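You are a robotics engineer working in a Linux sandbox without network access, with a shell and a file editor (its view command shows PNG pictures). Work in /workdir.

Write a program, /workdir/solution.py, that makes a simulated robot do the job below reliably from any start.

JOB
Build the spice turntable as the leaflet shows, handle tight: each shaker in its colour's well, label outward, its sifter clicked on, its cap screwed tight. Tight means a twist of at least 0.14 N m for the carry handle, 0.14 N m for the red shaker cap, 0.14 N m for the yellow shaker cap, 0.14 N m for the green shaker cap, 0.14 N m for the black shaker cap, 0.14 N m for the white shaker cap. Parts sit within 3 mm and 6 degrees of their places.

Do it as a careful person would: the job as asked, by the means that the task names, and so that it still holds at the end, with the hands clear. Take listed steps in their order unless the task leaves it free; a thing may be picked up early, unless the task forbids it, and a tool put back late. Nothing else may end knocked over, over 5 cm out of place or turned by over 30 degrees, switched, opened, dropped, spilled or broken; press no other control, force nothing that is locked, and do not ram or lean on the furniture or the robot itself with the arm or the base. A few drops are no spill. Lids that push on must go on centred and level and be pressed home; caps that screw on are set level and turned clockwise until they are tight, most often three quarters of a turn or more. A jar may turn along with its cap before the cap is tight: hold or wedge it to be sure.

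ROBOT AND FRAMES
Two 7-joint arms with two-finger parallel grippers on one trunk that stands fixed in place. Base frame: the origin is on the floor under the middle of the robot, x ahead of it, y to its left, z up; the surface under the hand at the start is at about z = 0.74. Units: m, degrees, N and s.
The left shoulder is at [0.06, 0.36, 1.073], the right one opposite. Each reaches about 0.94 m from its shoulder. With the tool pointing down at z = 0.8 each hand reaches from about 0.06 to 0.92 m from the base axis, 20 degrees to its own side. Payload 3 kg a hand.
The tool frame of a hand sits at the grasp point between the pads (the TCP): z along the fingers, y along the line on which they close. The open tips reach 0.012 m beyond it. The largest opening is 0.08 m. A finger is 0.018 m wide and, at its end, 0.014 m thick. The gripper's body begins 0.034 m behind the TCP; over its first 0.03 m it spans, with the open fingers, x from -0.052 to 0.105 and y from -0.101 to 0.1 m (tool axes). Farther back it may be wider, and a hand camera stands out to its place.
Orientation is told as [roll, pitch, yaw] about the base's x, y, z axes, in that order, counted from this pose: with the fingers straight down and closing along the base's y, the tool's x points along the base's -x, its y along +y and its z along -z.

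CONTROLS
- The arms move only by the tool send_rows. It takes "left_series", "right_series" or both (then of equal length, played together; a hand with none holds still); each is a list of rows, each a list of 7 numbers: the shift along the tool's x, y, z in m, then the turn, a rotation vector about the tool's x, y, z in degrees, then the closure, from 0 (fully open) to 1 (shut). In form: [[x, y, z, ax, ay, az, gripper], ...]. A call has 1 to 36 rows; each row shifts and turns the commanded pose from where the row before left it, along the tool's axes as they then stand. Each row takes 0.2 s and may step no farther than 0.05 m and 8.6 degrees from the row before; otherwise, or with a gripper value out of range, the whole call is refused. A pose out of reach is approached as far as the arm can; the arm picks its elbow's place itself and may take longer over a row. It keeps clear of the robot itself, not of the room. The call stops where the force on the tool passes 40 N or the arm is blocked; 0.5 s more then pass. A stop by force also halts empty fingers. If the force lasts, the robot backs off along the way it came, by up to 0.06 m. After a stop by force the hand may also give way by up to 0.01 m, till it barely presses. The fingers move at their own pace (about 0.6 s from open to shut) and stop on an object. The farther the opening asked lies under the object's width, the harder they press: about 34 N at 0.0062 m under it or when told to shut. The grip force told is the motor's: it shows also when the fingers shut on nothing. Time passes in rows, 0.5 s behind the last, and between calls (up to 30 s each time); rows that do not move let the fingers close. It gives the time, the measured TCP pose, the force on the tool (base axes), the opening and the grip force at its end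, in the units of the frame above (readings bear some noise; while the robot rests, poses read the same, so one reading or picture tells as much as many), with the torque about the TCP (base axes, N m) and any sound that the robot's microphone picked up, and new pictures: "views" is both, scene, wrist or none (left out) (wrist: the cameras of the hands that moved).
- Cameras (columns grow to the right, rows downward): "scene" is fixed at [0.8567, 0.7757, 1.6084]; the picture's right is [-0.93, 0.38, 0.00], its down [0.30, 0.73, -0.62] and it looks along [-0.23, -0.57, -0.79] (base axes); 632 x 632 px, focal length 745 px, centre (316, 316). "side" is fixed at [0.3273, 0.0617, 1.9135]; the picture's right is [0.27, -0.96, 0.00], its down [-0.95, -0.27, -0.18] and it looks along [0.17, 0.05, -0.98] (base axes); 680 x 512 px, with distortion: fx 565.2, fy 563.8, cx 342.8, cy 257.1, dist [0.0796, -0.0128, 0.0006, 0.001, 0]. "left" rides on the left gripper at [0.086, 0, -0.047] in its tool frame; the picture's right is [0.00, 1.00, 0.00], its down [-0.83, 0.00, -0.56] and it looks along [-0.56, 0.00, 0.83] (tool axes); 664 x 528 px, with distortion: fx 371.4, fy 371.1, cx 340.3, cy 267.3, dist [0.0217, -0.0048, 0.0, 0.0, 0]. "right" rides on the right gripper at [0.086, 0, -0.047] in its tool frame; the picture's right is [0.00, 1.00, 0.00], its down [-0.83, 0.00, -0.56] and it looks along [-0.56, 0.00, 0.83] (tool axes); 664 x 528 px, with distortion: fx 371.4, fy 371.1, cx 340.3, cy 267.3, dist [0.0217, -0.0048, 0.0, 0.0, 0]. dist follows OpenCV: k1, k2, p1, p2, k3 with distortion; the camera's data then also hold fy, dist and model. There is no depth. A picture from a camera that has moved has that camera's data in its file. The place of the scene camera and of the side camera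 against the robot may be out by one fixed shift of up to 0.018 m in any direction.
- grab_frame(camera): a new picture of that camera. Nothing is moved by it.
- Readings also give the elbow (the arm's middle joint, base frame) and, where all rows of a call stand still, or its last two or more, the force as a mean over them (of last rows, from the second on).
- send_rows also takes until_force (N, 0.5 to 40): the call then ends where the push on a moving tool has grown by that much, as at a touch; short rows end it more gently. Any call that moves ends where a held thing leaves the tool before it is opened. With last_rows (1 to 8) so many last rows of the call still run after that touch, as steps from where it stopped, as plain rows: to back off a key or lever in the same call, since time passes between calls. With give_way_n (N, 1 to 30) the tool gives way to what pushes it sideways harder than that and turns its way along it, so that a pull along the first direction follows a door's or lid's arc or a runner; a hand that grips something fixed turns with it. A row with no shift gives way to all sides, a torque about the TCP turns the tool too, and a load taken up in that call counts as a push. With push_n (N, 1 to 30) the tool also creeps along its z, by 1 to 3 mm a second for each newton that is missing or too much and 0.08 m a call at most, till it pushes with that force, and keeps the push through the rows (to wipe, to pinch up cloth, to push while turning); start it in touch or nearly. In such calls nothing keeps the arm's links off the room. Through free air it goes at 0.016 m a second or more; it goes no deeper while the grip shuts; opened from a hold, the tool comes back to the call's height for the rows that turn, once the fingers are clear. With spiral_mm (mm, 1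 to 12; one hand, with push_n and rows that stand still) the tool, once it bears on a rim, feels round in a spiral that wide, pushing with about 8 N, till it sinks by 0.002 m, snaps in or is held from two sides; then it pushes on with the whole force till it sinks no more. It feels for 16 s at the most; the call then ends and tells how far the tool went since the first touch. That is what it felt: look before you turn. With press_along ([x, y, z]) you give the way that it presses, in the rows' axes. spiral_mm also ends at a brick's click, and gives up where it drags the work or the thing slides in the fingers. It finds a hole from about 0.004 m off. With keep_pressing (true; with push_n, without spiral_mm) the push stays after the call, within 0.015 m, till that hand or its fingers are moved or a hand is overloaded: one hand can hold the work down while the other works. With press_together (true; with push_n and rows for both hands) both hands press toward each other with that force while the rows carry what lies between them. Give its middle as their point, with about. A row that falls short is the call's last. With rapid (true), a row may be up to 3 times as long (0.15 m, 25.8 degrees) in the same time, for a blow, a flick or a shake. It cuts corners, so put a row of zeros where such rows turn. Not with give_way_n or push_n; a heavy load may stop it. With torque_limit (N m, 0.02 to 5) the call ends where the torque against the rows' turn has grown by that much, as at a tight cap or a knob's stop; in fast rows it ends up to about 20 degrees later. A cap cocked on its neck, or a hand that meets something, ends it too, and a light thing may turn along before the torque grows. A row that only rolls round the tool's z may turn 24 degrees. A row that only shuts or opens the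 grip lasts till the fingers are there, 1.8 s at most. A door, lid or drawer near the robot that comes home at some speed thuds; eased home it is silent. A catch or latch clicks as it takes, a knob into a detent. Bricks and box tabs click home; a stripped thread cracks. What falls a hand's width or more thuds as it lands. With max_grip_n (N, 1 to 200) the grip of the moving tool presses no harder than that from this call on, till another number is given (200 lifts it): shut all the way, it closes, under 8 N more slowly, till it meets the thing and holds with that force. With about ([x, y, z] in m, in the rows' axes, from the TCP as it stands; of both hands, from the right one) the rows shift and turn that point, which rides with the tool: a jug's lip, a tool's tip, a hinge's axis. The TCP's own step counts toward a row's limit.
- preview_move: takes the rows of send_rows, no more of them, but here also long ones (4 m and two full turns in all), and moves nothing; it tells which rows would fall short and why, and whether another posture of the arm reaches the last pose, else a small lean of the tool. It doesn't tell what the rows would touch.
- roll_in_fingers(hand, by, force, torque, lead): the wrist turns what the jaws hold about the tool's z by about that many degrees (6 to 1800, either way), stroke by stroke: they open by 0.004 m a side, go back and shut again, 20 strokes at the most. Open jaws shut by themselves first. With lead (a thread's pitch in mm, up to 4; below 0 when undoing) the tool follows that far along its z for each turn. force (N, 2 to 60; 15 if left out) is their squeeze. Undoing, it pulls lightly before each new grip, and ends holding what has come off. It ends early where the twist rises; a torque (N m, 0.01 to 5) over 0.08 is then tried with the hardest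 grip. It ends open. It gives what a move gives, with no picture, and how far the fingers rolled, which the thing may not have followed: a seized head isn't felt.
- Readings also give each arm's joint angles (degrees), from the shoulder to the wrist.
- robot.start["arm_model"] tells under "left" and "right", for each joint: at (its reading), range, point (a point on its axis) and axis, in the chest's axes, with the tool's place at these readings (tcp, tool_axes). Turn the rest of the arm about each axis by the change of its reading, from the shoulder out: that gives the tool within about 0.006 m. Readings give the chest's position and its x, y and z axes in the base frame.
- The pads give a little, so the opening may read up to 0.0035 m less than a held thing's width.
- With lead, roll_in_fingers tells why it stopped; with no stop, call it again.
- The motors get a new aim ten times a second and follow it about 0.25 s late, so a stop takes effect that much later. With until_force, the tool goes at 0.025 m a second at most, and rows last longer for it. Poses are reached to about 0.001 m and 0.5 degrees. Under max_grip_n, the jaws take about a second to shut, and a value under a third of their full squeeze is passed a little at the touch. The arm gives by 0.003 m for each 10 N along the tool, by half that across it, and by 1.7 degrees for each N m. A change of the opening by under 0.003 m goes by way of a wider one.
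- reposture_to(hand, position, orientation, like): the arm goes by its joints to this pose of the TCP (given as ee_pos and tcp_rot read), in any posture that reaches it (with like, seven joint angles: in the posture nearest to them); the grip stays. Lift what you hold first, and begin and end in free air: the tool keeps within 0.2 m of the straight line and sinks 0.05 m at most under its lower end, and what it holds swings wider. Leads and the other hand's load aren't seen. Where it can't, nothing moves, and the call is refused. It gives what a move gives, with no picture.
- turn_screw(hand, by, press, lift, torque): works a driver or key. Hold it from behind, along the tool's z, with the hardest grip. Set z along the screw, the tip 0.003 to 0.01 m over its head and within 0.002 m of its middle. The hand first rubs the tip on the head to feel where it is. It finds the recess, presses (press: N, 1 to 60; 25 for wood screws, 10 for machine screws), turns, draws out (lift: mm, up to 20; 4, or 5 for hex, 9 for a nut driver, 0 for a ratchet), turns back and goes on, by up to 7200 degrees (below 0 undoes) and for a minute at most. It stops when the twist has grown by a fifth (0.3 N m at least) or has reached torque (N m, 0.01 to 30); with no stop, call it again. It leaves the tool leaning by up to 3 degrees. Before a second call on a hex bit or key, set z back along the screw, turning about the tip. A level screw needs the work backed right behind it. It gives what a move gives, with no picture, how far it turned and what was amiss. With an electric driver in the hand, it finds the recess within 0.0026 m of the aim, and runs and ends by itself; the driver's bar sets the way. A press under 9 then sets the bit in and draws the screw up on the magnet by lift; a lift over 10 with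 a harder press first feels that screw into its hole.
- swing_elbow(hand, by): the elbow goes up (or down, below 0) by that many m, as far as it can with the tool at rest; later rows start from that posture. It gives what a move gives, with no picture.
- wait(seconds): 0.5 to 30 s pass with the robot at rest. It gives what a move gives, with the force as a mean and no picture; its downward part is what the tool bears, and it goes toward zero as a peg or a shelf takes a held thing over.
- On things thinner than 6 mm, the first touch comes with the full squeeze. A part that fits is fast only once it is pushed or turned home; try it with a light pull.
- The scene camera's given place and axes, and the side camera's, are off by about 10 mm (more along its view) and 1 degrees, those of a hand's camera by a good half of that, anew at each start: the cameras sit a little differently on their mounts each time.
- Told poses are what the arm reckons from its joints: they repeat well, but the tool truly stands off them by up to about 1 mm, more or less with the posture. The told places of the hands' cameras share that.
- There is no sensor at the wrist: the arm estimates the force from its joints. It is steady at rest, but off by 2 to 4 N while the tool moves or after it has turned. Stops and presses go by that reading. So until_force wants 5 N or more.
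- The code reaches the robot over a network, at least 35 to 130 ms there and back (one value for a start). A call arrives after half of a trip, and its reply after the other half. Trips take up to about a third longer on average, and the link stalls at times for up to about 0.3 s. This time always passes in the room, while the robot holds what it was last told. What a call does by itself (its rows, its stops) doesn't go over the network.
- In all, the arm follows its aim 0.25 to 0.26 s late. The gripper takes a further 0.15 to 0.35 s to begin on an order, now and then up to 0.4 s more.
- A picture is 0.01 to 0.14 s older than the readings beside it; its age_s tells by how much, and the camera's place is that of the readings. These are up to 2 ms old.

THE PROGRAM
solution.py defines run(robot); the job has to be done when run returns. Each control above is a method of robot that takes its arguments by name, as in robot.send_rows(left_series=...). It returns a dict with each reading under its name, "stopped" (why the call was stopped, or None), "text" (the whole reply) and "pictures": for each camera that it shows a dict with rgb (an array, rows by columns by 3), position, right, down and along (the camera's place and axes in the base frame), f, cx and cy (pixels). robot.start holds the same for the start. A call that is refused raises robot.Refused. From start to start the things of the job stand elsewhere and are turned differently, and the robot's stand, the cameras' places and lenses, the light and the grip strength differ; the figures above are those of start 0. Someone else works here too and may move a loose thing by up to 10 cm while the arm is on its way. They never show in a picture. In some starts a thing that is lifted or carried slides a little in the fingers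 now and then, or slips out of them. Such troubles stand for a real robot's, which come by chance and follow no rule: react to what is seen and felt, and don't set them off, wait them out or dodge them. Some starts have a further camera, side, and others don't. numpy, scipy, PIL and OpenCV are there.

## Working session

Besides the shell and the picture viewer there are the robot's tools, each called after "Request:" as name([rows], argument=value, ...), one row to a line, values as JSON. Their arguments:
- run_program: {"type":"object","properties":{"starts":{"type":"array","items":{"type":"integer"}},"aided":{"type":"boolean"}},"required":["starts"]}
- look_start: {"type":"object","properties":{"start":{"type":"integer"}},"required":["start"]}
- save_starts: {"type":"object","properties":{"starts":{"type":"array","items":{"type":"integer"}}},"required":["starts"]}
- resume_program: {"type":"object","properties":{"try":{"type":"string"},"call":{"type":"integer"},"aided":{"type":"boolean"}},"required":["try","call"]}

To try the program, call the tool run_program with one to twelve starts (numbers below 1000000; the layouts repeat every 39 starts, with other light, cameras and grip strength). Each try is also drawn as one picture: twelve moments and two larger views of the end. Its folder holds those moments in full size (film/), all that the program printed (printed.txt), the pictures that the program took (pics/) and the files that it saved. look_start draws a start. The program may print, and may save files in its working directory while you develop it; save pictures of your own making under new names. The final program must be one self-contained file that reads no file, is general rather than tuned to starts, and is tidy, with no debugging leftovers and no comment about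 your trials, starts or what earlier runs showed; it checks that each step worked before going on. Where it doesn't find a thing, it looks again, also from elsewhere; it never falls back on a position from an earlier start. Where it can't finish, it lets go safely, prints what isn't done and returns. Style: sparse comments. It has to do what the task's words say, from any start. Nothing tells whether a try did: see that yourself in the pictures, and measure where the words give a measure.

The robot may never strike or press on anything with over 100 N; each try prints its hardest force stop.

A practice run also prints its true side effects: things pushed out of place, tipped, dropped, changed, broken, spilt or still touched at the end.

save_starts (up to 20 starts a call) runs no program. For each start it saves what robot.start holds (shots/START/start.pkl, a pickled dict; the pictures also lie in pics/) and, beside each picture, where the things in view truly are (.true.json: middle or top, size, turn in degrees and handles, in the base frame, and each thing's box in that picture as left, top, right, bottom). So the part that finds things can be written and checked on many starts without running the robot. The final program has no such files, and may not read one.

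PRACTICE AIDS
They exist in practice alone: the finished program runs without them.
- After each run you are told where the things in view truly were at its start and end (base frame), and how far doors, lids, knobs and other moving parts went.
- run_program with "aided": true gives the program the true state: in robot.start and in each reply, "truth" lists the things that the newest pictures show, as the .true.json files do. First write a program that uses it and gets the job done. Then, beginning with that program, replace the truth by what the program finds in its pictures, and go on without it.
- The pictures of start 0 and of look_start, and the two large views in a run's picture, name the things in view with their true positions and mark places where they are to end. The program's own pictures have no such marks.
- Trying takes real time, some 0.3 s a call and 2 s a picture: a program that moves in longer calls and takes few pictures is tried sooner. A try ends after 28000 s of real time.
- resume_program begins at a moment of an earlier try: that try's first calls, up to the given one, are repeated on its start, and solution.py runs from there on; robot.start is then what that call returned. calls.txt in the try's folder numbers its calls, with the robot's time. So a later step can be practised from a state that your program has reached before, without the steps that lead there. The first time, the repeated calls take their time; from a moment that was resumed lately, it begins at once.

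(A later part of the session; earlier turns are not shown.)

Request:
run_program(starts=[79,80,91,86,87,89,90,92,93,94], aided=true)

```text
start 79: the program ran to its end; ended at 1439 s after 1205 calls; force stops 0; side effects: none; picture: runs/056_start79/film.png
truly, at the start (base frame, m): turntable foot middle [0.69, 0.07, 0.784], turned -90.0 degrees; bearing ring middle [0.74, 0.205, 0.756], turned -90.0 degrees; turntable deck middle [0.611, 0.401, 0.766], turned -31.0 degrees; chili shaker middle [0.463, 0.185, 0.781], turned 15.0 degrees; mustard shaker middle [0.453, 0.011, 0.781], turned 30.0 degrees; dill shaker middle [0.539, -0.362, 0.781], turned -126.0 degrees; pepper shaker middle [0.611, 0.189, 0.793], turned 139.0 degrees; garlic shaker middle [0.509, -0.138, 0.793], turned -124.0 degrees; red sifter middle [0.619, -0.229, 0.756], turned -148.0 degrees; red shaker cap middle [0.693, -0.123, 0.762], turned 130.0 degrees; yellow sifter middle [0.582, 0.059, 0.756], turned 179.0 degrees; yellow shaker cap middle [0.461, -0.245, 0.75], turned -50.0 degrees; green sifter middle [0.591, -0.081, 0.756], turned 108.0 degrees; green shaker cap middle [0.745, -0.06, 0.762], turned -90.0 degrees; black sifter middle [0.723, -0.273, 0.756], turned 158.0 degrees; black shaker cap middle [0.828, -0.219, 0.75], turned 72.0 degrees
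truly, at the end (base frame, m): turntable foot middle [0.69, 0.071, 0.784], turned -91.0 degrees; turntable deck middle [0.69, 0.072, 0.793], turned -73.0 degrees; chili shaker middle [0.631, 0.054, 0.827], turned -76.0 degrees; mustard shaker middle [0.689, 0.01, 0.827], turned -4.0 degrees; dill shaker middle [0.749, 0.051, 0.827], turned 68.0 degrees; pepper shaker middle [0.728, 0.121, 0.827], turned 141.0 degrees; garlic shaker middle [0.655, 0.123, 0.827], turned -148.0 degrees; red sifter middle [0.631, 0.054, 0.867], turned -149.0 degrees; red shaker cap middle [0.631, 0.054, 0.864], turned 53.0 degrees; yellow sifter middle [0.689, 0.01, 0.867], turned -122.0 degrees; yellow shaker cap middle [0.689, 0.01, 0.864], turned -12.0 degrees; green sifter middle [0.749, 0.051, 0.867], turned 93.0 degrees; green shaker cap middle [0.749, 0.051, 0.864], turned 81.0 degrees; black sifter middle [0.728, 0.121, 0.867], turned -173.0 degrees; black shaker cap middle [0.728, 0.121, 0.864], turned 59.0 degrees; white sifter middle [0.655, 0.123, 0.867], turned -170.0 degrees
The turntable is built.
sim 1438.8 real 4017 cpu 121 calls 1205

start 80: the program ran to its end; ended at 727 s after 647 calls; force stops 0; side effects: none; picture: runs/056_start80/film.png
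truly, at the start (base frame, m): turntable foot middle [0.658, 0.157, 0.784], turned -179.0 degrees; bearing ring middle [0.74, 0.305, 0.756], turned -90.0 degrees; turntable deck middle [0.705, 0.534, 0.766], turned 30.0 degrees; chili shaker middle [0.419, 0.137, 0.761], turned -52.0 degrees; mustard shaker middle [0.517, 0.37, 0.793], turned 25.0 degrees; dill shaker middle [0.417, 0.055, 0.761], turned -69.0 degrees; pepper shaker middle [0.679, 0.029, 0.793], turned -107.0 degrees; garlic shaker middle [0.501, -0.238, 0.781], turned -79.0 degrees; red sifter middle [0.834, -0.131, 0.744], turned 128.0 degrees; red shaker cap middle [0.459, -0.104, 0.75], turned 45.0 degrees; yellow sifter middle [0.348, 0.151, 0.744], turned 65.0 degrees; yellow shaker cap middle [0.717, -0.246, 0.75], turned 178.0 degrees; green sifter middle [0.548, -0.095, 0.756], turned 34.0 degrees; green shaker cap middle [0.662, -0.172, 0.762], turned 10.0 degrees; black sifter middle [0.613, 0.01, 0.756], turned -24.0 degrees; black shaker cap middle [0.642, -0.094, 0.762], turned 163.0 degrees
truly, at the end (base frame, m): turntable foot middle [0.658, 0.157, 0.784], turned -179.0 degrees; bearing ring middle [0.659, 0.157, 0.774], turned -97.0 degrees; turntable deck middle [0.658, 0.156, 0.793], turned 14.0 degrees; chili shaker middle [0.369, 0.571, 0.781], turned 165.0 degrees; mustard shaker middle [0.517, 0.37, 0.793], turned 25.0 degrees; dill shaker middle [0.417, 0.055, 0.761], turned -69.0 degrees; pepper shaker middle [0.611, 0.196, 0.827], turned -130.0 degrees; garlic shaker middle [0.501, -0.238, 0.781], turned -79.0 degrees; red sifter middle [0.834, -0.131, 0.744], turned 128.0 degrees; red shaker cap middle [0.459, -0.104, 0.75], turned 45.0 degrees; yellow sifter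 middle [0.348, 0.151, 0.744], turned 65.0 degrees; yellow shaker cap middle [0.717, -0.246, 0.75], turned 178.0 degrees; green sifter middle [0.548, -0.095, 0.756], turned 34.0 degrees; green shaker cap middle [0.662, -0.172, 0.762], turned 10.0 degrees; black sifter middle [0.613, 0.01, 0.756], turned -24.0 degrees; black shaker cap middle [0.642, -0.094, 0.762], turned 163.0 degrees
Stopped: the red shaker did not go on
Not fitted: red shaker, yellow shaker, green shaker, white shaker, red sifter, yellow sifter, green sifter, black sifter, white sifter, red cap, yellow cap, green cap, black cap, white cap, handle
sim 726.7 real 1783 cpu 146 calls 647

start 91: the program ran to its end; ended at 1122 s after 955 calls; force stops 0; side effects: none; picture: runs/056_start91/film.png
truly, at the start (base frame, m): turntable foot middle [0.69, 0.17, 0.784], turned -90.0 degrees; bearing ring middle [0.67, 0.313, 0.756], turned -14.0 degrees; turntable deck middle [0.636, 0.503, 0.766], turned 124.0 degrees; chili shaker middle [0.522, -0.067, 0.793], turned 68.0 degrees; mustard shaker middle [0.46, 0.089, 0.781], turned -20.0 degrees; dill shaker middle [0.457, 0.242, 0.781], turned 23.0 degrees; pepper shaker middle [0.529, 0.338, 0.793], turned -177.0 degrees; garlic shaker middle [0.511, -0.188, 0.793], turned 13.0 degrees; red sifter middle [0.718, -0.269, 0.744], turned -103.0 degrees; red shaker cap middle [0.61, -0.262, 0.75], turned -157.0 degrees; yellow sifter middle [0.456, 0.168, 0.744], turned -106.0 degrees; yellow shaker cap middle [0.739, -0.168, 0.762], turned 79.0 degrees; green sifter middle [0.658, -0.141, 0.756], turned -89.0 degrees; green shaker cap middle [0.642, -0.053, 0.762], turned -149.0 degrees; black sifter middle [0.646, 0.011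, 0.756], turned 107.0 degrees; black shaker cap middle [0.839, -0.095, 0.75], turned -96.0 degrees
truly, at the end (base frame, m): turntable foot middle [0.689, 0.171, 0.784], turned -91.0 degrees; bearing ring middle [0.689, 0.171, 0.774], turned -17.0 degrees; turntable deck middle [0.689, 0.171, 0.793], turned 74.0 degrees; chili shaker middle [0.748, 0.154, 0.827], turned 73.0 degrees; mustard shaker middle [0.723, 0.223, 0.827], turned 144.0 degrees; dill shaker middle [0.65, 0.22, 0.827], turned -144.0 degrees; pepper shaker middle [0.631, 0.15, 0.827], turned -71.0 degrees; garlic shaker middle [0.691, 0.109, 0.827], turned 0.0 degrees; red sifter middle [0.748, 0.154, 0.867], turned -60.0 degrees; red shaker cap middle [0.748, 0.154, 0.864], turned 175.0 degrees; yellow sifter middle [0.723, 0.223, 0.867], turned -170.0 degrees; yellow shaker cap middle [0.723, 0.223, 0.864], turned 38.0 degrees; green sifter middle [0.65, 0.22, 0.867], turned -77.0 degrees; green shaker cap middle [0.65, 0.22, 0.864], turned 148.0 degrees; black sifter middle [0.631, 0.15, 0.867], turned -16.0 degrees; black shaker cap middle [0.631, 0.15, 0.864], turned 71.0 degrees
The turntable is built.
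sim 1122.1 real 3385 cpu 86 calls 955

start 86: the program ran to its end; ended at 1617 s after 1412 calls; force stops 0; side effects: none; picture: runs/056_start86/film.png
truly, at the start (base frame, m): turntable foot middle [0.69, 0.22, 0.784], turned -90.0 degrees; bearing ring middle [0.74, 0.355, 0.756], turned -90.0 degrees; turntable deck middle [0.65, 0.527, 0.766], turned 173.0 degrees; chili shaker middle [0.421, 0.367, 0.761], turned -2.0 degrees; mustard shaker middle [0.55, 0.237, 0.793], turned 88.0 degrees; dill shaker middle [0.506, 0.044, 0.793], turned -123.0 degrees; pepper shaker middle [0.602, 0.355, 0.793], turned 119.0 degrees; garlic shaker middle [0.566, -0.198, 0.781], turned 30.0 degrees; red sifter middle [0.43, 0.122, 0.744], turned -78.0 degrees; red shaker cap middle [0.605, 0.063, 0.762], turned 91.0 degrees; yellow sifter middle [0.729, 0.063, 0.756], turned -3.0 degrees; yellow shaker cap middle [0.607, -0.112, 0.762], turned -98.0 degrees; green sifter middle [0.858, -0.07, 0.744], turned -45.0 degrees; green shaker cap middle [0.545, -0.068, 0.762], turned -163.0 degrees; black sifter middle [0.601, -0.029, 0.756], turned 89.0 degrees; black shaker cap middle [0.479, -0.146, 0.757], turned -79.0 degrees
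truly, at the end (base frame, m): turntable foot middle [0.689, 0.22, 0.784], turned -91.0 degrees; bearing ring middle [0.689, 0.221, 0.774], turned -94.0 degrees; turntable deck middle [0.689, 0.221, 0.793], turned 131.0 degrees; chili shaker middle [0.735, 0.262, 0.827], turned 129.0 degrees; mustard shaker middle [0.664, 0.278, 0.827], turned -159.0 degrees; dill shaker middle [0.627, 0.215, 0.827], turned -86.0 degrees; pepper shaker middle [0.675, 0.161, 0.827], turned -15.0 degrees; garlic shaker middle [0.742, 0.189, 0.827], turned 57.0 degrees; red sifter middle [0.735, 0.262, 0.867], turned -71.0 degrees; red shaker cap middle [0.735, 0.262, 0.864], turned 40.0 degrees; yellow sifter middle [0.664, 0.278, 0.867], turned 50.0 degrees; yellow shaker cap middle [0.664, 0.278, 0.864], turned -153.0 degrees; green sifter middle [0.627, 0.215, 0.867], turned -142.0 degrees; green shaker cap middle [0.627, 0.215, 0.864], turned 150.0 degrees; black sifter middle [0.675, 0.161, 0.867], turned 111.0 degrees; black shaker cap middle [0.675, 0.161, 0.864], turned -32.0 degrees
The turntable is built.
sim 1617.1 real 4136 cpu 288 calls 1412

start 87: the program ran to its end; ended at 1114 s after 926 calls; force stops 0; side effects: none; picture: runs/056_start87/film.png
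truly, at the start (base frame, m): turntable foot middle [0.74, 0.27, 0.784], turned -90.0 degrees; bearing ring middle [0.79, 0.405, 0.756], turned -90.0 degrees; turntable deck middle [0.756, 0.605, 0.766], turned -174.0 degrees; chili shaker middle [0.632, 0.415, 0.793], turned 160.0 degrees; mustard shaker middle [0.603, 0.496, 0.793], turned 92.0 degrees; dill shaker middle [0.643, 0.14, 0.793], turned 176.0 degrees; pepper shaker middle [0.514, 0.155, 0.781], turned 96.0 degrees; garlic shaker middle [0.609, -0.003, 0.793], turned -76.0 degrees; red sifter middle [0.639, -0.068, 0.756], turned -93.0 degrees; red shaker cap middle [0.791, 0.122, 0.762], turned -111.0 degrees; yellow sifter middle [0.542, -0.036, 0.756], turned -81.0 degrees; yellow shaker cap middle [0.751, -0.085, 0.762], turned -177.0 degrees; green sifter middle [0.494, 0.038, 0.744], turned 143.0 degrees; green shaker cap middle [0.653, -0.151, 0.75], turned 58.0 degrees; black sifter middle [0.735, 0.003, 0.756], turned 91.0 degrees; black shaker cap middle [0.754, -0.156, 0.75], turned 12.0 degrees
truly, at the end (base frame, m): turntable foot middle [0.74, 0.271, 0.784], turned -90.0 degrees; bearing ring middle [0.741, 0.271, 0.774], turned -78.0 degrees; turntable deck middle [0.74, 0.271, 0.793], turned 137.0 degrees; chili shaker middle [0.782, 0.317, 0.827], turned 135.0 degrees; mustard shaker middle [0.71, 0.326, 0.827], turned -149.0 degrees; dill shaker middle [0.679, 0.259, 0.827], turned -81.0 degrees; pepper shaker middle [0.733, 0.21, 0.827], turned -9.0 degrees; garlic shaker middle [0.796, 0.245, 0.827], turned 63.0 degrees; red sifter middle [0.782, 0.317, 0.867], turned -93.0 degrees; red shaker cap middle [0.782, 0.317, 0.864], turned 42.0 degrees; yellow sifter middle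 [0.71, 0.326, 0.867], turned -62.0 degrees; yellow shaker cap middle [0.71, 0.326, 0.864], turned 129.0 degrees; green sifter middle [0.679, 0.259, 0.867], turned 114.0 degrees; green shaker cap middle [0.679, 0.259, 0.864], turned 16.0 degrees; black sifter middle [0.733, 0.21, 0.867], turned 92.0 degrees; black shaker cap middle [0.733, 0.21, 0.864], turned -20.0 degrees
The turntable is built.
sim 1114.3 real 3242 cpu 83 calls 926

start 89: the program ran to its end; ended at 1174 s after 955 calls; force stops 0; side effects: none; picture: runs/056_start89/film.png
truly, at the start (base frame, m): turntable foot middle [0.69, 0.17, 0.784], turned -90.0 degrees; bearing ring middle [0.74, 0.305, 0.756], turned -90.0 degrees; turntable deck middle [0.618, 0.476, 0.766], turned 121.0 degrees; chili shaker middle [0.574, 0.085, 0.793], turned 88.0 degrees; mustard shaker middle [0.454, 0.284, 0.781], turned 83.0 degrees; dill shaker middle [0.629, -0.015, 0.793], turned -12.0 degrees; pepper shaker middle [0.552, 0.181, 0.793], turned -75.0 degrees; garlic shaker middle [0.742, -0.018, 0.793], turned 70.0 degrees; red sifter middle [0.655, -0.214, 0.754], turned 92.0 degrees; red shaker cap middle [0.743, -0.27, 0.75], turned 165.0 degrees; yellow sifter middle [0.607, -0.094, 0.756], turned 46.0 degrees; yellow shaker cap middle [0.454, 0.032, 0.75], turned -89.0 degrees; green sifter middle [0.579, -0.253, 0.744], turned 173.0 degrees; green shaker cap middle [0.559, -0.002, 0.762], turned 97.0 degrees; black sifter middle [0.894, -0.098, 0.744], turned 30.0 degrees; black shaker cap middle [0.477, -0.182, 0.757], turned -122.0 degrees
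truly, at the end (base frame, m): turntable foot middle [0.69, 0.17, 0.784], turned -91.0 degrees; bearing ring middle [0.69, 0.17, 0.774], turned -94.0 degrees; turntable deck middle [0.69, 0.171, 0.793], turned 74.0 degrees; chili shaker middle [0.749, 0.154, 0.827], turned 73.0 degrees; mustard shaker middle [0.724, 0.222, 0.827], turned 144.0 degrees; dill shaker middle [0.651, 0.219, 0.827], turned -144.0 degrees; pepper shaker middle [0.631, 0.149, 0.827], turned -72.0 degrees; garlic shaker middle [0.692, 0.109, 0.827], turned 0.0 degrees; red sifter middle [0.749, 0.154, 0.867], turned 92.0 degrees; red shaker cap middle [0.749, 0.154, 0.864], turned 150.0 degrees; yellow sifter middle [0.724, 0.222, 0.867], turned 71.0 degrees; yellow shaker cap middle [0.724, 0.222, 0.864], turned 151.0 degrees; green sifter middle [0.651, 0.219, 0.867], turned -130.0 degrees; green shaker cap middle [0.651, 0.219, 0.864], turned 33.0 degrees; black sifter middle [0.631, 0.149, 0.867], turned -32.0 degrees; black shaker cap middle [0.631, 0.149, 0.864], turned -93.0 degrees
The turntable is built.
sim 1173.9 real 3381 cpu 86 calls 955

start 90: the program ran to its end; ended at 1439 s after 1162 calls; force stops 0; side effects: none; picture: runs/056_start90/film.png
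truly, at the start (base frame, m): turntable foot middle [0.74, 0.12, 0.784], turned -90.0 degrees; bearing ring middle [0.577, 0.362, 0.756], turned 82.0 degrees; turntable deck middle [0.781, 0.446, 0.766], turned 92.0 degrees; chili shaker middle [0.465, 0.242, 0.761], turned -19.0 degrees; mustard shaker middle [0.473, -0.078, 0.761], turned 92.0 degrees; dill shaker middle [0.507, 0.19, 0.781], turned -16.0 degrees; pepper shaker middle [0.773, 0.27, 0.793], turned 132.0 degrees; garlic shaker middle [0.873, -0.241, 0.781], turned 170.0 degrees; red sifter middle [0.735, -0.06, 0.756], turned 44.0 degrees; red shaker cap middle [0.789, 0.003, 0.762], turned 10.0 degrees; yellow sifter middle [0.653, -0.09, 0.756], turned -100.0 degrees; yellow shaker cap middle [0.702, -0.317, 0.75], turned -106.0 degrees; green sifter middle [0.637, -0.267, 0.753], turned -5.0 degrees; green shaker cap middle [0.529, 0.003, 0.758], turned -131.0 degrees; black sifter middle [0.654, -0.146, 0.756], turned 9.0 degrees; black shaker cap middle [0.511, -0.179, 0.75], turned -48.0 degrees
truly, at the end (base frame, m): turntable foot middle [0.676, 0.146, 0.784], turned -92.0 degrees; bearing ring middle [0.677, 0.146, 0.774], turned 74.0 degrees; turntable deck middle [0.676, 0.146, 0.793], turned 55.0 degrees; chili shaker middle [0.727, 0.111, 0.827], turned 53.0 degrees; mustard shaker middle [0.726, 0.183, 0.827], turned 125.0 degrees; dill shaker middle [0.656, 0.205, 0.827], turned -163.0 degrees; pepper shaker middle [0.615, 0.145, 0.827], turned -91.0 degrees; garlic shaker middle [0.658, 0.087, 0.827], turned -19.0 degrees; red sifter middle [0.727, 0.111, 0.867], turned 52.0 degrees; red shaker cap middle [0.727, 0.111, 0.864], turned 18.0 degrees; yellow sifter middle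 [0.726, 0.183, 0.867], turned -107.0 degrees; yellow shaker cap middle [0.726, 0.183, 0.864], turned -132.0 degrees; green sifter middle [0.656, 0.205, 0.867], turned 19.0 degrees; green shaker cap middle [0.656, 0.205, 0.864], turned 71.0 degrees; black sifter middle [0.615, 0.145, 0.867], turned 17.0 degrees; black shaker cap middle [0.615, 0.145, 0.864], turned -19.0 degrees
The turntable is built.
sim 1438.7 real 3626 cpu 176 calls 1162

start 92: the program ran to its end; ended at 1332 s after 1097 calls; force stops 0; side effects: none; picture: runs/056_start92/film.png
truly, at the start (base frame, m): turntable foot middle [0.79, 0.12, 0.784], turned -90.0 degrees; bearing ring middle [0.853, 0.251, 0.756], turned -74.0 degrees; turntable deck middle [0.817, 0.484, 0.766], turned 55.0 degrees; chili shaker middle [0.563, -0.037, 0.781], turned -64.0 degrees; mustard shaker middle [0.519, 0.038, 0.761], turned 84.0 degrees; dill shaker middle [0.639, -0.049, 0.793], turned -52.0 degrees; pepper shaker middle [0.628, 0.214, 0.793], turned -57.0 degrees; garlic shaker middle [0.774, -0.14, 0.793], turned -105.0 degrees; red sifter middle [0.792, -0.333, 0.744], turned -98.0 degrees; red shaker cap middle [0.701, -0.148, 0.762], turned -38.0 degrees; yellow sifter middle [0.747, -0.063, 0.756], turned -87.0 degrees; yellow shaker cap middle [0.608, -0.152, 0.762], turned 32.0 degrees; green sifter middle [0.901, -0.325, 0.744], turned -64.0 degrees; green shaker cap middle [0.632, 0.104, 0.762], turned 46.0 degrees; black sifter middle [0.593, -0.225, 0.756], turned -31.0 degrees; black shaker cap middle [0.884, -0.145, 0.762], turned 28.0 degrees
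truly, at the end (base frame, m): turntable foot middle [0.79, 0.119, 0.784], turned -90.0 degrees; bearing ring middle [0.791, 0.119, 0.774], turned -80.0 degrees; turntable deck middle [0.791, 0.119, 0.793], turned -120.0 degrees; chili shaker middle [0.737, 0.15, 0.827], turned -121.0 degrees; mustard shaker middle [0.745, 0.077, 0.827], turned -50.0 degrees; dill shaker middle [0.817, 0.062, 0.827], turned 24.0 degrees; pepper shaker middle [0.853, 0.127, 0.827], turned 96.0 degrees; garlic shaker middle [0.803, 0.18, 0.827], turned 166.0 degrees; red sifter middle [0.737, 0.15, 0.867], turned 55.0 degrees; red shaker cap middle [0.737, 0.15, 0.864], turned -176.0 degrees; yellow sifter middle [0.745, 0.077, 0.867], turned -70.0 degrees; yellow shaker cap middle [0.745, 0.077, 0.864], turned -6.0 degrees; green sifter middle [0.817, 0.062, 0.867], turned -31.0 degrees; green shaker cap middle [0.817, 0.062, 0.864], turned 157.0 degrees; black sifter middle [0.853, 0.127, 0.867], turned -138.0 degrees; black shaker cap middle [0.853, 0.127, 0.864], turned 86.0 degrees
The turntable is built.
sim 1331.7 real 3605 cpu 105 calls 1097

start 93: the program ran to its end; ended at 1407 s after 1155 calls; force stops 0; side effects: none; picture: runs/056_start93/film.png
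truly, at the start (base frame, m): turntable foot middle [0.79, 0.22, 0.784], turned -90.0 degrees; bearing ring middle [0.84, 0.355, 0.756], turned -90.0 degrees; turntable deck middle [0.709, 0.547, 0.766], turned 131.0 degrees; chili shaker middle [0.526, 0.011, 0.761], turned 20.0 degrees; mustard shaker middle [0.593, 0.12, 0.793], turned 64.0 degrees; dill shaker middle [0.605, 0.327, 0.793], turned 128.0 degrees; pepper shaker middle [0.567, 0.189, 0.781], turned -6.0 degrees; garlic shaker middle [0.86, -0.047, 0.793], turned -2.0 degrees; red sifter middle [0.74, -0.012, 0.756], turned 153.0 degrees; red shaker cap middle [0.702, -0.143, 0.762], turned 79.0 degrees; yellow sifter middle [0.6, -0.164, 0.752], turned -101.0 degrees; yellow shaker cap middle [0.753, 0.084, 0.762], turned 151.0 degrees; green sifter middle [0.686, -0.225, 0.744], turned -54.0 degrees; green shaker cap middle [0.834, 0.062, 0.762], turned -160.0 degrees; black sifter middle [0.634, -0.071, 0.756], turned 109.0 degrees; black shaker cap middle [0.551, -0.076, 0.75], turned -18.0 degrees
truly, at the end (base frame, m): turntable foot middle [0.789, 0.219, 0.784], turned -90.0 degrees; bearing ring middle [0.79, 0.218, 0.774], turned -93.0 degrees; turntable deck middle [0.789, 0.219, 0.793], turned 74.0 degrees; chili shaker middle [0.848, 0.202, 0.827], turned 73.0 degrees; mustard shaker middle [0.823, 0.27, 0.827], turned 145.0 degrees; dill shaker middle [0.75, 0.267, 0.827], turned -143.0 degrees; pepper shaker middle [0.73, 0.197, 0.827], turned -71.0 degrees; garlic shaker middle [0.791, 0.157, 0.827], turned 1.0 degrees; red sifter middle [0.848, 0.202, 0.867], turned -100.0 degrees; red shaker cap middle [0.848, 0.202, 0.864], turned 166.0 degrees; yellow sifter middle [0.823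, 0.27, 0.867], turned -24.0 degrees; yellow shaker cap middle [0.823, 0.27, 0.864], turned -22.0 degrees; green sifter middle [0.75, 0.267, 0.867], turned 33.0 degrees; green shaker cap middle [0.75, 0.267, 0.864], turned -97.0 degrees; black sifter middle [0.73, 0.197, 0.867], turned 137.0 degrees; black shaker cap middle [0.73, 0.197, 0.864], turned -27.0 degrees
The turntable is built.
sim 1407.2 real 4050 cpu 152 calls 1155

start 94: the program ran to its end; ended at 1243 s after 1051 calls; force stops 0; side effects: none; picture: runs/056_start94/film.png
truly, at the start (base frame, m): turntable foot middle [0.69, 0.22, 0.784], turned -90.0 degrees; bearing ring middle [0.526, 0.463, 0.756], turned -106.0 degrees; turntable deck middle [0.691, 0.586, 0.766], turned -83.0 degrees; chili shaker middle [0.61, -0.008, 0.793], turned 6.0 degrees; mustard shaker middle [0.697, 0.432, 0.793], turned 121.0 degrees; dill shaker middle [0.551, 0.181, 0.793], turned -4.0 degrees; pepper shaker middle [0.442, 0.122, 0.781], turned -29.0 degrees; garlic shaker middle [0.432, 0.045, 0.761], turned -5.0 degrees; red sifter middle [0.607, -0.154, 0.756], turned 110.0 degrees; red shaker cap middle [0.535, 0.113, 0.762], turned 117.0 degrees; yellow sifter middle [0.725, -0.066, 0.756], turned 114.0 degrees; yellow shaker cap middle [0.764, 0.082, 0.762], turned -167.0 degrees; green sifter middle [0.893, -0.082, 0.744], turned -58.0 degrees; green shaker cap middle [0.449, 0.225, 0.75], turned -43.0 degrees; black sifter middle [0.35, 0.062, 0.744], turned 100.0 degrees; black shaker cap middle [0.789, -0.085, 0.762], turned 63.0 degrees
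truly, at the end (base frame, m): turntable foot middle [0.692, 0.218, 0.784], turned -90.0 degrees; bearing ring middle [0.693, 0.218, 0.774], turned -95.0 degrees; turntable deck middle [0.693, 0.219, 0.793], turned -133.0 degrees; chili shaker middle [0.648, 0.261, 0.827], turned -135.0 degrees; mustard shaker middle [0.638, 0.189, 0.827], turned -64.0 degrees; dill shaker middle [0.704, 0.158, 0.827], turned 8.0 degrees; pepper shaker middle [0.754, 0.211, 0.827], turned 80.0 degrees; garlic shaker middle [0.719, 0.274, 0.827], turned 153.0 degrees; red sifter middle [0.648, 0.261, 0.867], turned 123.0 degrees; red shaker cap middle [0.648, 0.261, 0.864], turned 86.0 degrees; yellow shaker cap middle [0.638, 0.189, 0.864], turned 65.0 degrees; green sifter middle [0.704, 0.158, 0.867], turned -132.0 degrees; green shaker cap middle [0.704, 0.158, 0.864], turned -131.0 degrees; black sifter middle [0.754, 0.211, 0.867], turned 127.0 degrees; black shaker cap middle [0.754, 0.211, 0.864], turned 39.0 degrees; white sifter middle [0.719, 0.274, 0.867], turned -41.0 degrees
The turntable is built.
sim 1243.4 real 3717 cpu 123 calls 1051
```

```bash
cd /workdir; for d in runs/056_*; do echo == $d; grep -E "TROUBLE|HEARD|CLICK" $d/log.txt | cut -c1-140; done; grep -v "found\|label\|confirm" runs/056_start80/log.txt | sed -n '1,110p' | cut -c1-190
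```

```text
== runs/056_start79
126 130 TROUBLE the green cap was not where it should be
1038 1181 TROUBLE the handle did not go on
== runs/056_start80
330 353 TROUBLE the red shaker was not where it should be
379 414 TROUBLE the red shaker slipped
413 454 TROUBLE something is in the way under the red shaker
440 482 TROUBLE the red shaker was not where it should be
514 572 TROUBLE the red shaker did not go on
523 585 TROUBLE something is in the way under the red shaker
546 610 TROUBLE the red shaker was not where it should be
622 699 TROUBLE the red shaker did not go on
631 711 TROUBLE something is in the way under the red shaker
== runs/056_start86
279 319 TROUBLE the deck slipped
318 349 TROUBLE the deck was not where it should be
336 364 TROUBLE the deck slipped
401 424    HEARD ['heard: thud']
401 424 TROUBLE the yellow shaker slipped
405 428 TROUBLE the yellow shaker slipped
653 687 TROUBLE the white shaker slipped
657 690 TROUBLE the white shaker slipped
747 800 TROUBLE the white shaker slipped
748 801 TROUBLE the white shaker slipped
1156 1258 TROUBLE the black cap slipped
1157 1259 TROUBLE the black cap slipped
== runs/056_start87
== runs/056_start89
== runs/056_start90
96 80 TROUBLE the foot was moved while it was measured
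964 1125 TROUBLE the deck is not where it was
== runs/056_start91
307 308 TROUBLE the red shaker was not where it should be
== runs/056_start92
266 286 TROUBLE the white shaker was not where it should be
== runs/056_start93
299 324 TROUBLE the green shaker was not where it should be
== runs/056_start94
280 293 TROUBLE the green shaker was not where it should be
68 51   untwist right [ 72.  62. -52.  70.  48.  70.  70.]
70 55    now [ 56.  34. -21.  77.  12.  71.  84.]
72 58    stop right  [-2.6 0.3 -1.7] [-0.1  0.1 -0.2] [ 1.  -0.1  0.3]
96 74 foot top 0.7728280932956156 [ 0.01 -0.37 -0.19 -0.17  0.21 -0.12  0.41 -0.04 -0.74  0.52 -0.42  0.56  0.2 ]
96 74 mount [0.3 -5.7 0.3] [-0.32  0.14 -0.03] 28
96 74 mount [3.9 -2.7 -4.5] [ 0.33 -0.37  0.56] 28
96 74 look into cap [ 0.779 -0.218  0.757] tilt 23 match 0.61
96 74   untwist right [ 23. -51. -50. 150. -39.  73.  19.]
98 108    now [-42. -32.   8. 152.   5.  60. -18.]
112 120 look into shaker [0.516 0.371 0.793] tilt 0 match 0.44
126 137 look into sifter [ 0.547 -0.095  0.756] tilt 0 match 0.59
126 137   untwist left [  50.  -10.  -53.  143.  -26.   40. -102.]
128 148    now [  18.  -14.  -19.  140.  -18.   50. -109.]
142 159 look into sifter [0.348 0.15  0.745] tilt 0 match 0.59
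156 176 look into cap [ 0.642 -0.094  0.762] tilt 0 match 0.58
168 185 look into shaker [0.679 0.03  0.793] tilt 0 match 0.39
180 193 checkpoint
184 201 pick black shaker right tool [0.678 0.029 0.808] swivel -4 lean [-0.  0.  0.] open 0.058
190 206   seen False black shaker [0.68  0.031 0.793] tilt 0 match 0.48 err [0.7 2.5 -0.1] tilt 0 dyaw -2
193 212   shut 0.0418 [-0.8 -0.2 -0.5]
196 213   hold black shaker [0.2 -0.5 0.4] [0.4 0.2 0.6] [-0.   0.2 -0. ] 0.62 0.63 true-seen ('[2.6 0.0 -0.2]', 0) 
197 213 set down black shaker [ 0.35  -0.069  0.796] swivel 0 lean [ 0. -0.  0.]
202 224    press 2.5 [-1.1 -1.5  7.2] False
203 224   landed [0.5 0.1 0.7]
205 227   untwist right [-22.  11.  62. 154. -24.  23. -28.]
207 234    now [ 46. -22.  -1. 146.  -0.  55. -45.]
216 240 pick ring left tool [0.739 0.305 0.765] swivel 19 lean [ 0. -0.  0.] open 0.072
222 244   seen False ring [0.739 0.305 0.756] tilt 0 match 0.85 err [-0.7 0.3 0.2] tilt 0 dyaw 0
225 249   shut 0.0552 [0.1 0.4 1.4]
233 254   hold ring [-0.1 -0.7 -0.1] [-0.0 -0.3 0.3] [-0.   0.2  0. ] 0.84 0.84 true-seen ('[-0.8 0.6 -0.1]', 0) 
233 254   base foot [0.3 -0.1 -0.0] -0.0 0.68 2
233 254   true foot [0.658 0.157 0.782] tilt 0 match 0.70 err [-0.4 -0.2 -2.0] tilt 0 dyaw -0
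234 255   above [0.5 0.2 49.1]
236 258    press 0.3 [-1.6 -0.8 -0.5] False
238 261    press -0.1 [-0.8  1.   1.6] False
240 263    press 2.4 [-5.8  4.5  5.1] False
241 264   down 1.7 [-0.1 -0.2 1.7]
244 267   follow [0.4 0.2 1.1] ring [0.658 0.157 0.774] tilt 0 match 0.84 err [-1.0 0.0 0.1] tilt 0 dyaw 0
244 267 checkpoint
251 272 pick deck left tool [0.704 0.534 0.775] swivel 0 lean [ 0. -0.  0.] open 0.038
257 276   seen False deck [0.704 0.534 0.766] tilt 0 match 0.81 err [-0.7 0.0 -0.3] tilt 0 dyaw 0
260 281   shut 0.0278 [-1.3 -0.6  1. ]
265 286   hold deck [0.0 -0.5 0.0] [-0.2 -0.2 3.5] [-0.   0.   0.4] 0.85 0.86 true-seen ('[-0.4 0.4 0.1]', 0) SLID
266 288   above [0.5 -0.0 40.1]
268 292    press 2.3 [-2.   2.7  3.4] False
269 293   down 1.3 [0.5 0.1 1.3]
272 296   follow [0.8 0.1 1.5] deck [0.658 0.157 0.793] tilt 0 match 0.82 err [-0.8 0.2 -0.1] tilt 0 dyaw -0
281 302   base deck [0.1 -0.1 0.1] 0.1 0.69 3
281 302   true deck [0.658 0.157 0.791] tilt 0 match 0.81 err [-0.9 0.1 -1.5] tilt 0 dyaw -0
281 302 checkpoint
282 302 pick black shaker left tool [ 0.35  -0.069  0.796] swivel 11 lean [0. 0. 0.] open 0.058
288 309   seen False black shaker [ 0.35  -0.072  0.781] tilt 0 match 0.57 err [-0.5 -0.2 -0.1] tilt 0 dyaw -0
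291 314   shut 0.0418 [-0.3  1.4 -0.8]
299 320   hold black shaker [0.1 -0.6 -0.2] [-0.8 -0.1 -0.1] [ 0.  -0.4 -0.2] 0.52 0.5 true-seen ('[0.9 0.7 -0.5]', 0) 
299 320   base deck [-0.1 -0.2 0.6] 0.1 0.68 2
299 320   true deck [0.658 0.157 0.792] tilt 0 match 0.81 err [-1.0 -0.0 -0.9] tilt 0 dyaw -0
300 321   above [-0.4 -0.5 21.2]
302 325    press 1.7 [-2.8 -0.8  4.8] False
303 326   down -0.4 [0.6 0.2 -0.2]
306 329   follow [-0.3 -0.4 0.2] black shaker [0.61  0.196 0.826] tilt 0 match 0.51 err [-1.3 -0.2 -0.7] tilt 0 dyaw -1
306 329 checkpoint
310 334 pick red shaker right tool [0.407 0.128 0.771] swivel -63 lean [ 18. -24.   0.] open 0.049
330 353 review ['red shaker']
330 353 TROUBLE the red shaker was not where it should be
334 358 pick red shaker right tool [0.399 0.175 0.771] swivel -61 lean [ 13. -15.   0.] open 0.058
336 362    stop right  [0.6 -2.0 2.3] [ 0.1  0.2 -0. ] [ 0.5 -0.4  0.6]
340 364   seen False red shaker [0.41  0.185 0.76 ] tilt 89 match 0.62 err [1.0 1.3 -1.2] tilt 90 dyaw -1
343 369   shut 0.0418 [ 0.2  1.  -0.7]
346 370   hold red shaker [-0.3 0.1 0.0] [0.1 0.1 -0.1] [ 0.  -0.1 -0.2] 0.66 0.65 true-seen ('[0.7 -0.1 -2.2]', 90) 
347 370 set down red shaker [ 0.343 -0.063  0.794] swivel 43 lean [-49. -49.   0.]
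352 383    press 2.2 [-0.5 -0.5  6.9] False
353 384   landed [0.3 0.1 -1.5]
360 394   untwist left [-34. -53.  98. 136.  63.  52.  21.]
362 399    now [ 60.  -9.   2. 134.  -9.  51.  67.]
366 402 pick red shaker left tool [ 0.35  -0.069  0.796] swivel -34 lean [0. 0. 0.] open 0.058
372 405   seen False red shaker [ 0.349 -0.068  0.781] tilt 0 match 0.58 err [-0.3 -0.0 -0.2] tilt 0 dyaw 1
375 411   shut 0.0418 [-0.1 -0.6 -0.6]
379 414    stop left stopped in row 9 (left hand): the held thing left the tool; the commanded pose is now the measured one [-157.5 39.8 -21.3] [  0.1  -0.5 -16.7] [ 1.1 -0.6 -2.5]
379 414 TROUBLE the red shaker slipped
392 425 review ['red shaker', 'white sifter']
394 425 pick red shaker left tool [ 0.299 -0.093  0.763] swivel 95 lean [10. 44.  0.] open 0.06
400 434   seen False red shaker [ 0.284 -0.091  0.761] tilt 89 match 0.46 err [12.5 -4.1 0.3] tilt 90 dyaw -40
403 440   shut 0.0418 [0.6 0.9 0.9]
406 441   hold red shaker [-0.1 -0.4 0.1] [-0.2 0.2 0.3] [-0.  -0.   0.2] 0.76 0.8 true-seen ('[9.0 0.5 9.2]', 90) 
407 441 set down red shaker [ 0.351 -0.209  0.796] swivel -42 lean [-22.  38.   0.]
412 453    press 2.4 [-0.5  1.5  2.2] False
413 454 TROUBLE something is in the way under the red shaker
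415 455   hold red shaker [-0.1 -0.4 0.1] [-2.7 0.1 0.0] [-0.   0.4  0.3] 0.76 0.82 true-seen ('[10.7 0.7 9.2]', 179) SLID
416 455 set down red shaker [ 0.35  -0.149  0.796] swivel -15 lean [-38.  22.   0.]
421 463    press 2.4 [-0.1  0.3  6.6] False
422 464   landed [0.5 0.2 12.5]
427 468   untwist right [ 19. -48. -47. 150. -36.  71.  16.]
429 472    now [-42. -33.   8. 153.   5.  60. -18.]
440 482 review ['red shaker']
440 482 TROUBLE the red shaker was not where it should be
440 482   untwist left [ 23. -51. -50. 150. -39.  73.  19.]
442 501    now [-42. -33.   8. 153.   5.  60. -18.]
446 508    stop left  [0.7 -1.5 -3.7] [-0.1  0.  -0. ] [0.8 0.2 3.3]
451 512 pick red shaker left tool [ 0.351 -0.149  0.808] swivel -15 lean [-0. -0.  0.] open 0.058
457 515   seen False red shaker [ 0.35  -0.15   0.794] tilt 0 match 0.41 err [-0.5 -0.8 12.7] tilt 180 dyaw -179
460 521   shut 0.0418 [ 0.4  0.9 -0.6]
468 529   hold red shaker [-0.2 -0.6 -0.1] [0.8 0.5 0.0] [-0.   0.2  0.3] 0.61 0.62 true-seen ('[0.4 0.3 13.4]', 180) 
468 529   base deck [0.4 0.4 0.2] -0.3 0.7 2
468 529   true deck [0.658 0.157 0.792] tilt 0 match 0.81 err [-0.6 0.3 -0.7] tilt 0 dyaw 0
469 530   above [-0.3 0.3 21.7]
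471 532    press 2.3 [1.2 1.  4.6] False
472 533   down 13.2 [0.2 -0.0 13.4]
479 537   hold red shaker [-0.2 -0.6 -0.1] [0.9 0.3 0.1] [-0.   0.2  0.2] 0.61 0.61 true-seen ('[0.5 -0.4 12.5]', 180) 
479 537   base deck [-0.2 -0.3 -0.0] -0.3 0.68 2
479 537   true deck [0.658 0.157 0.792] tilt 0 match 0.81 err [0.2 0.1 -0.7] tilt 0 dyaw 0
```

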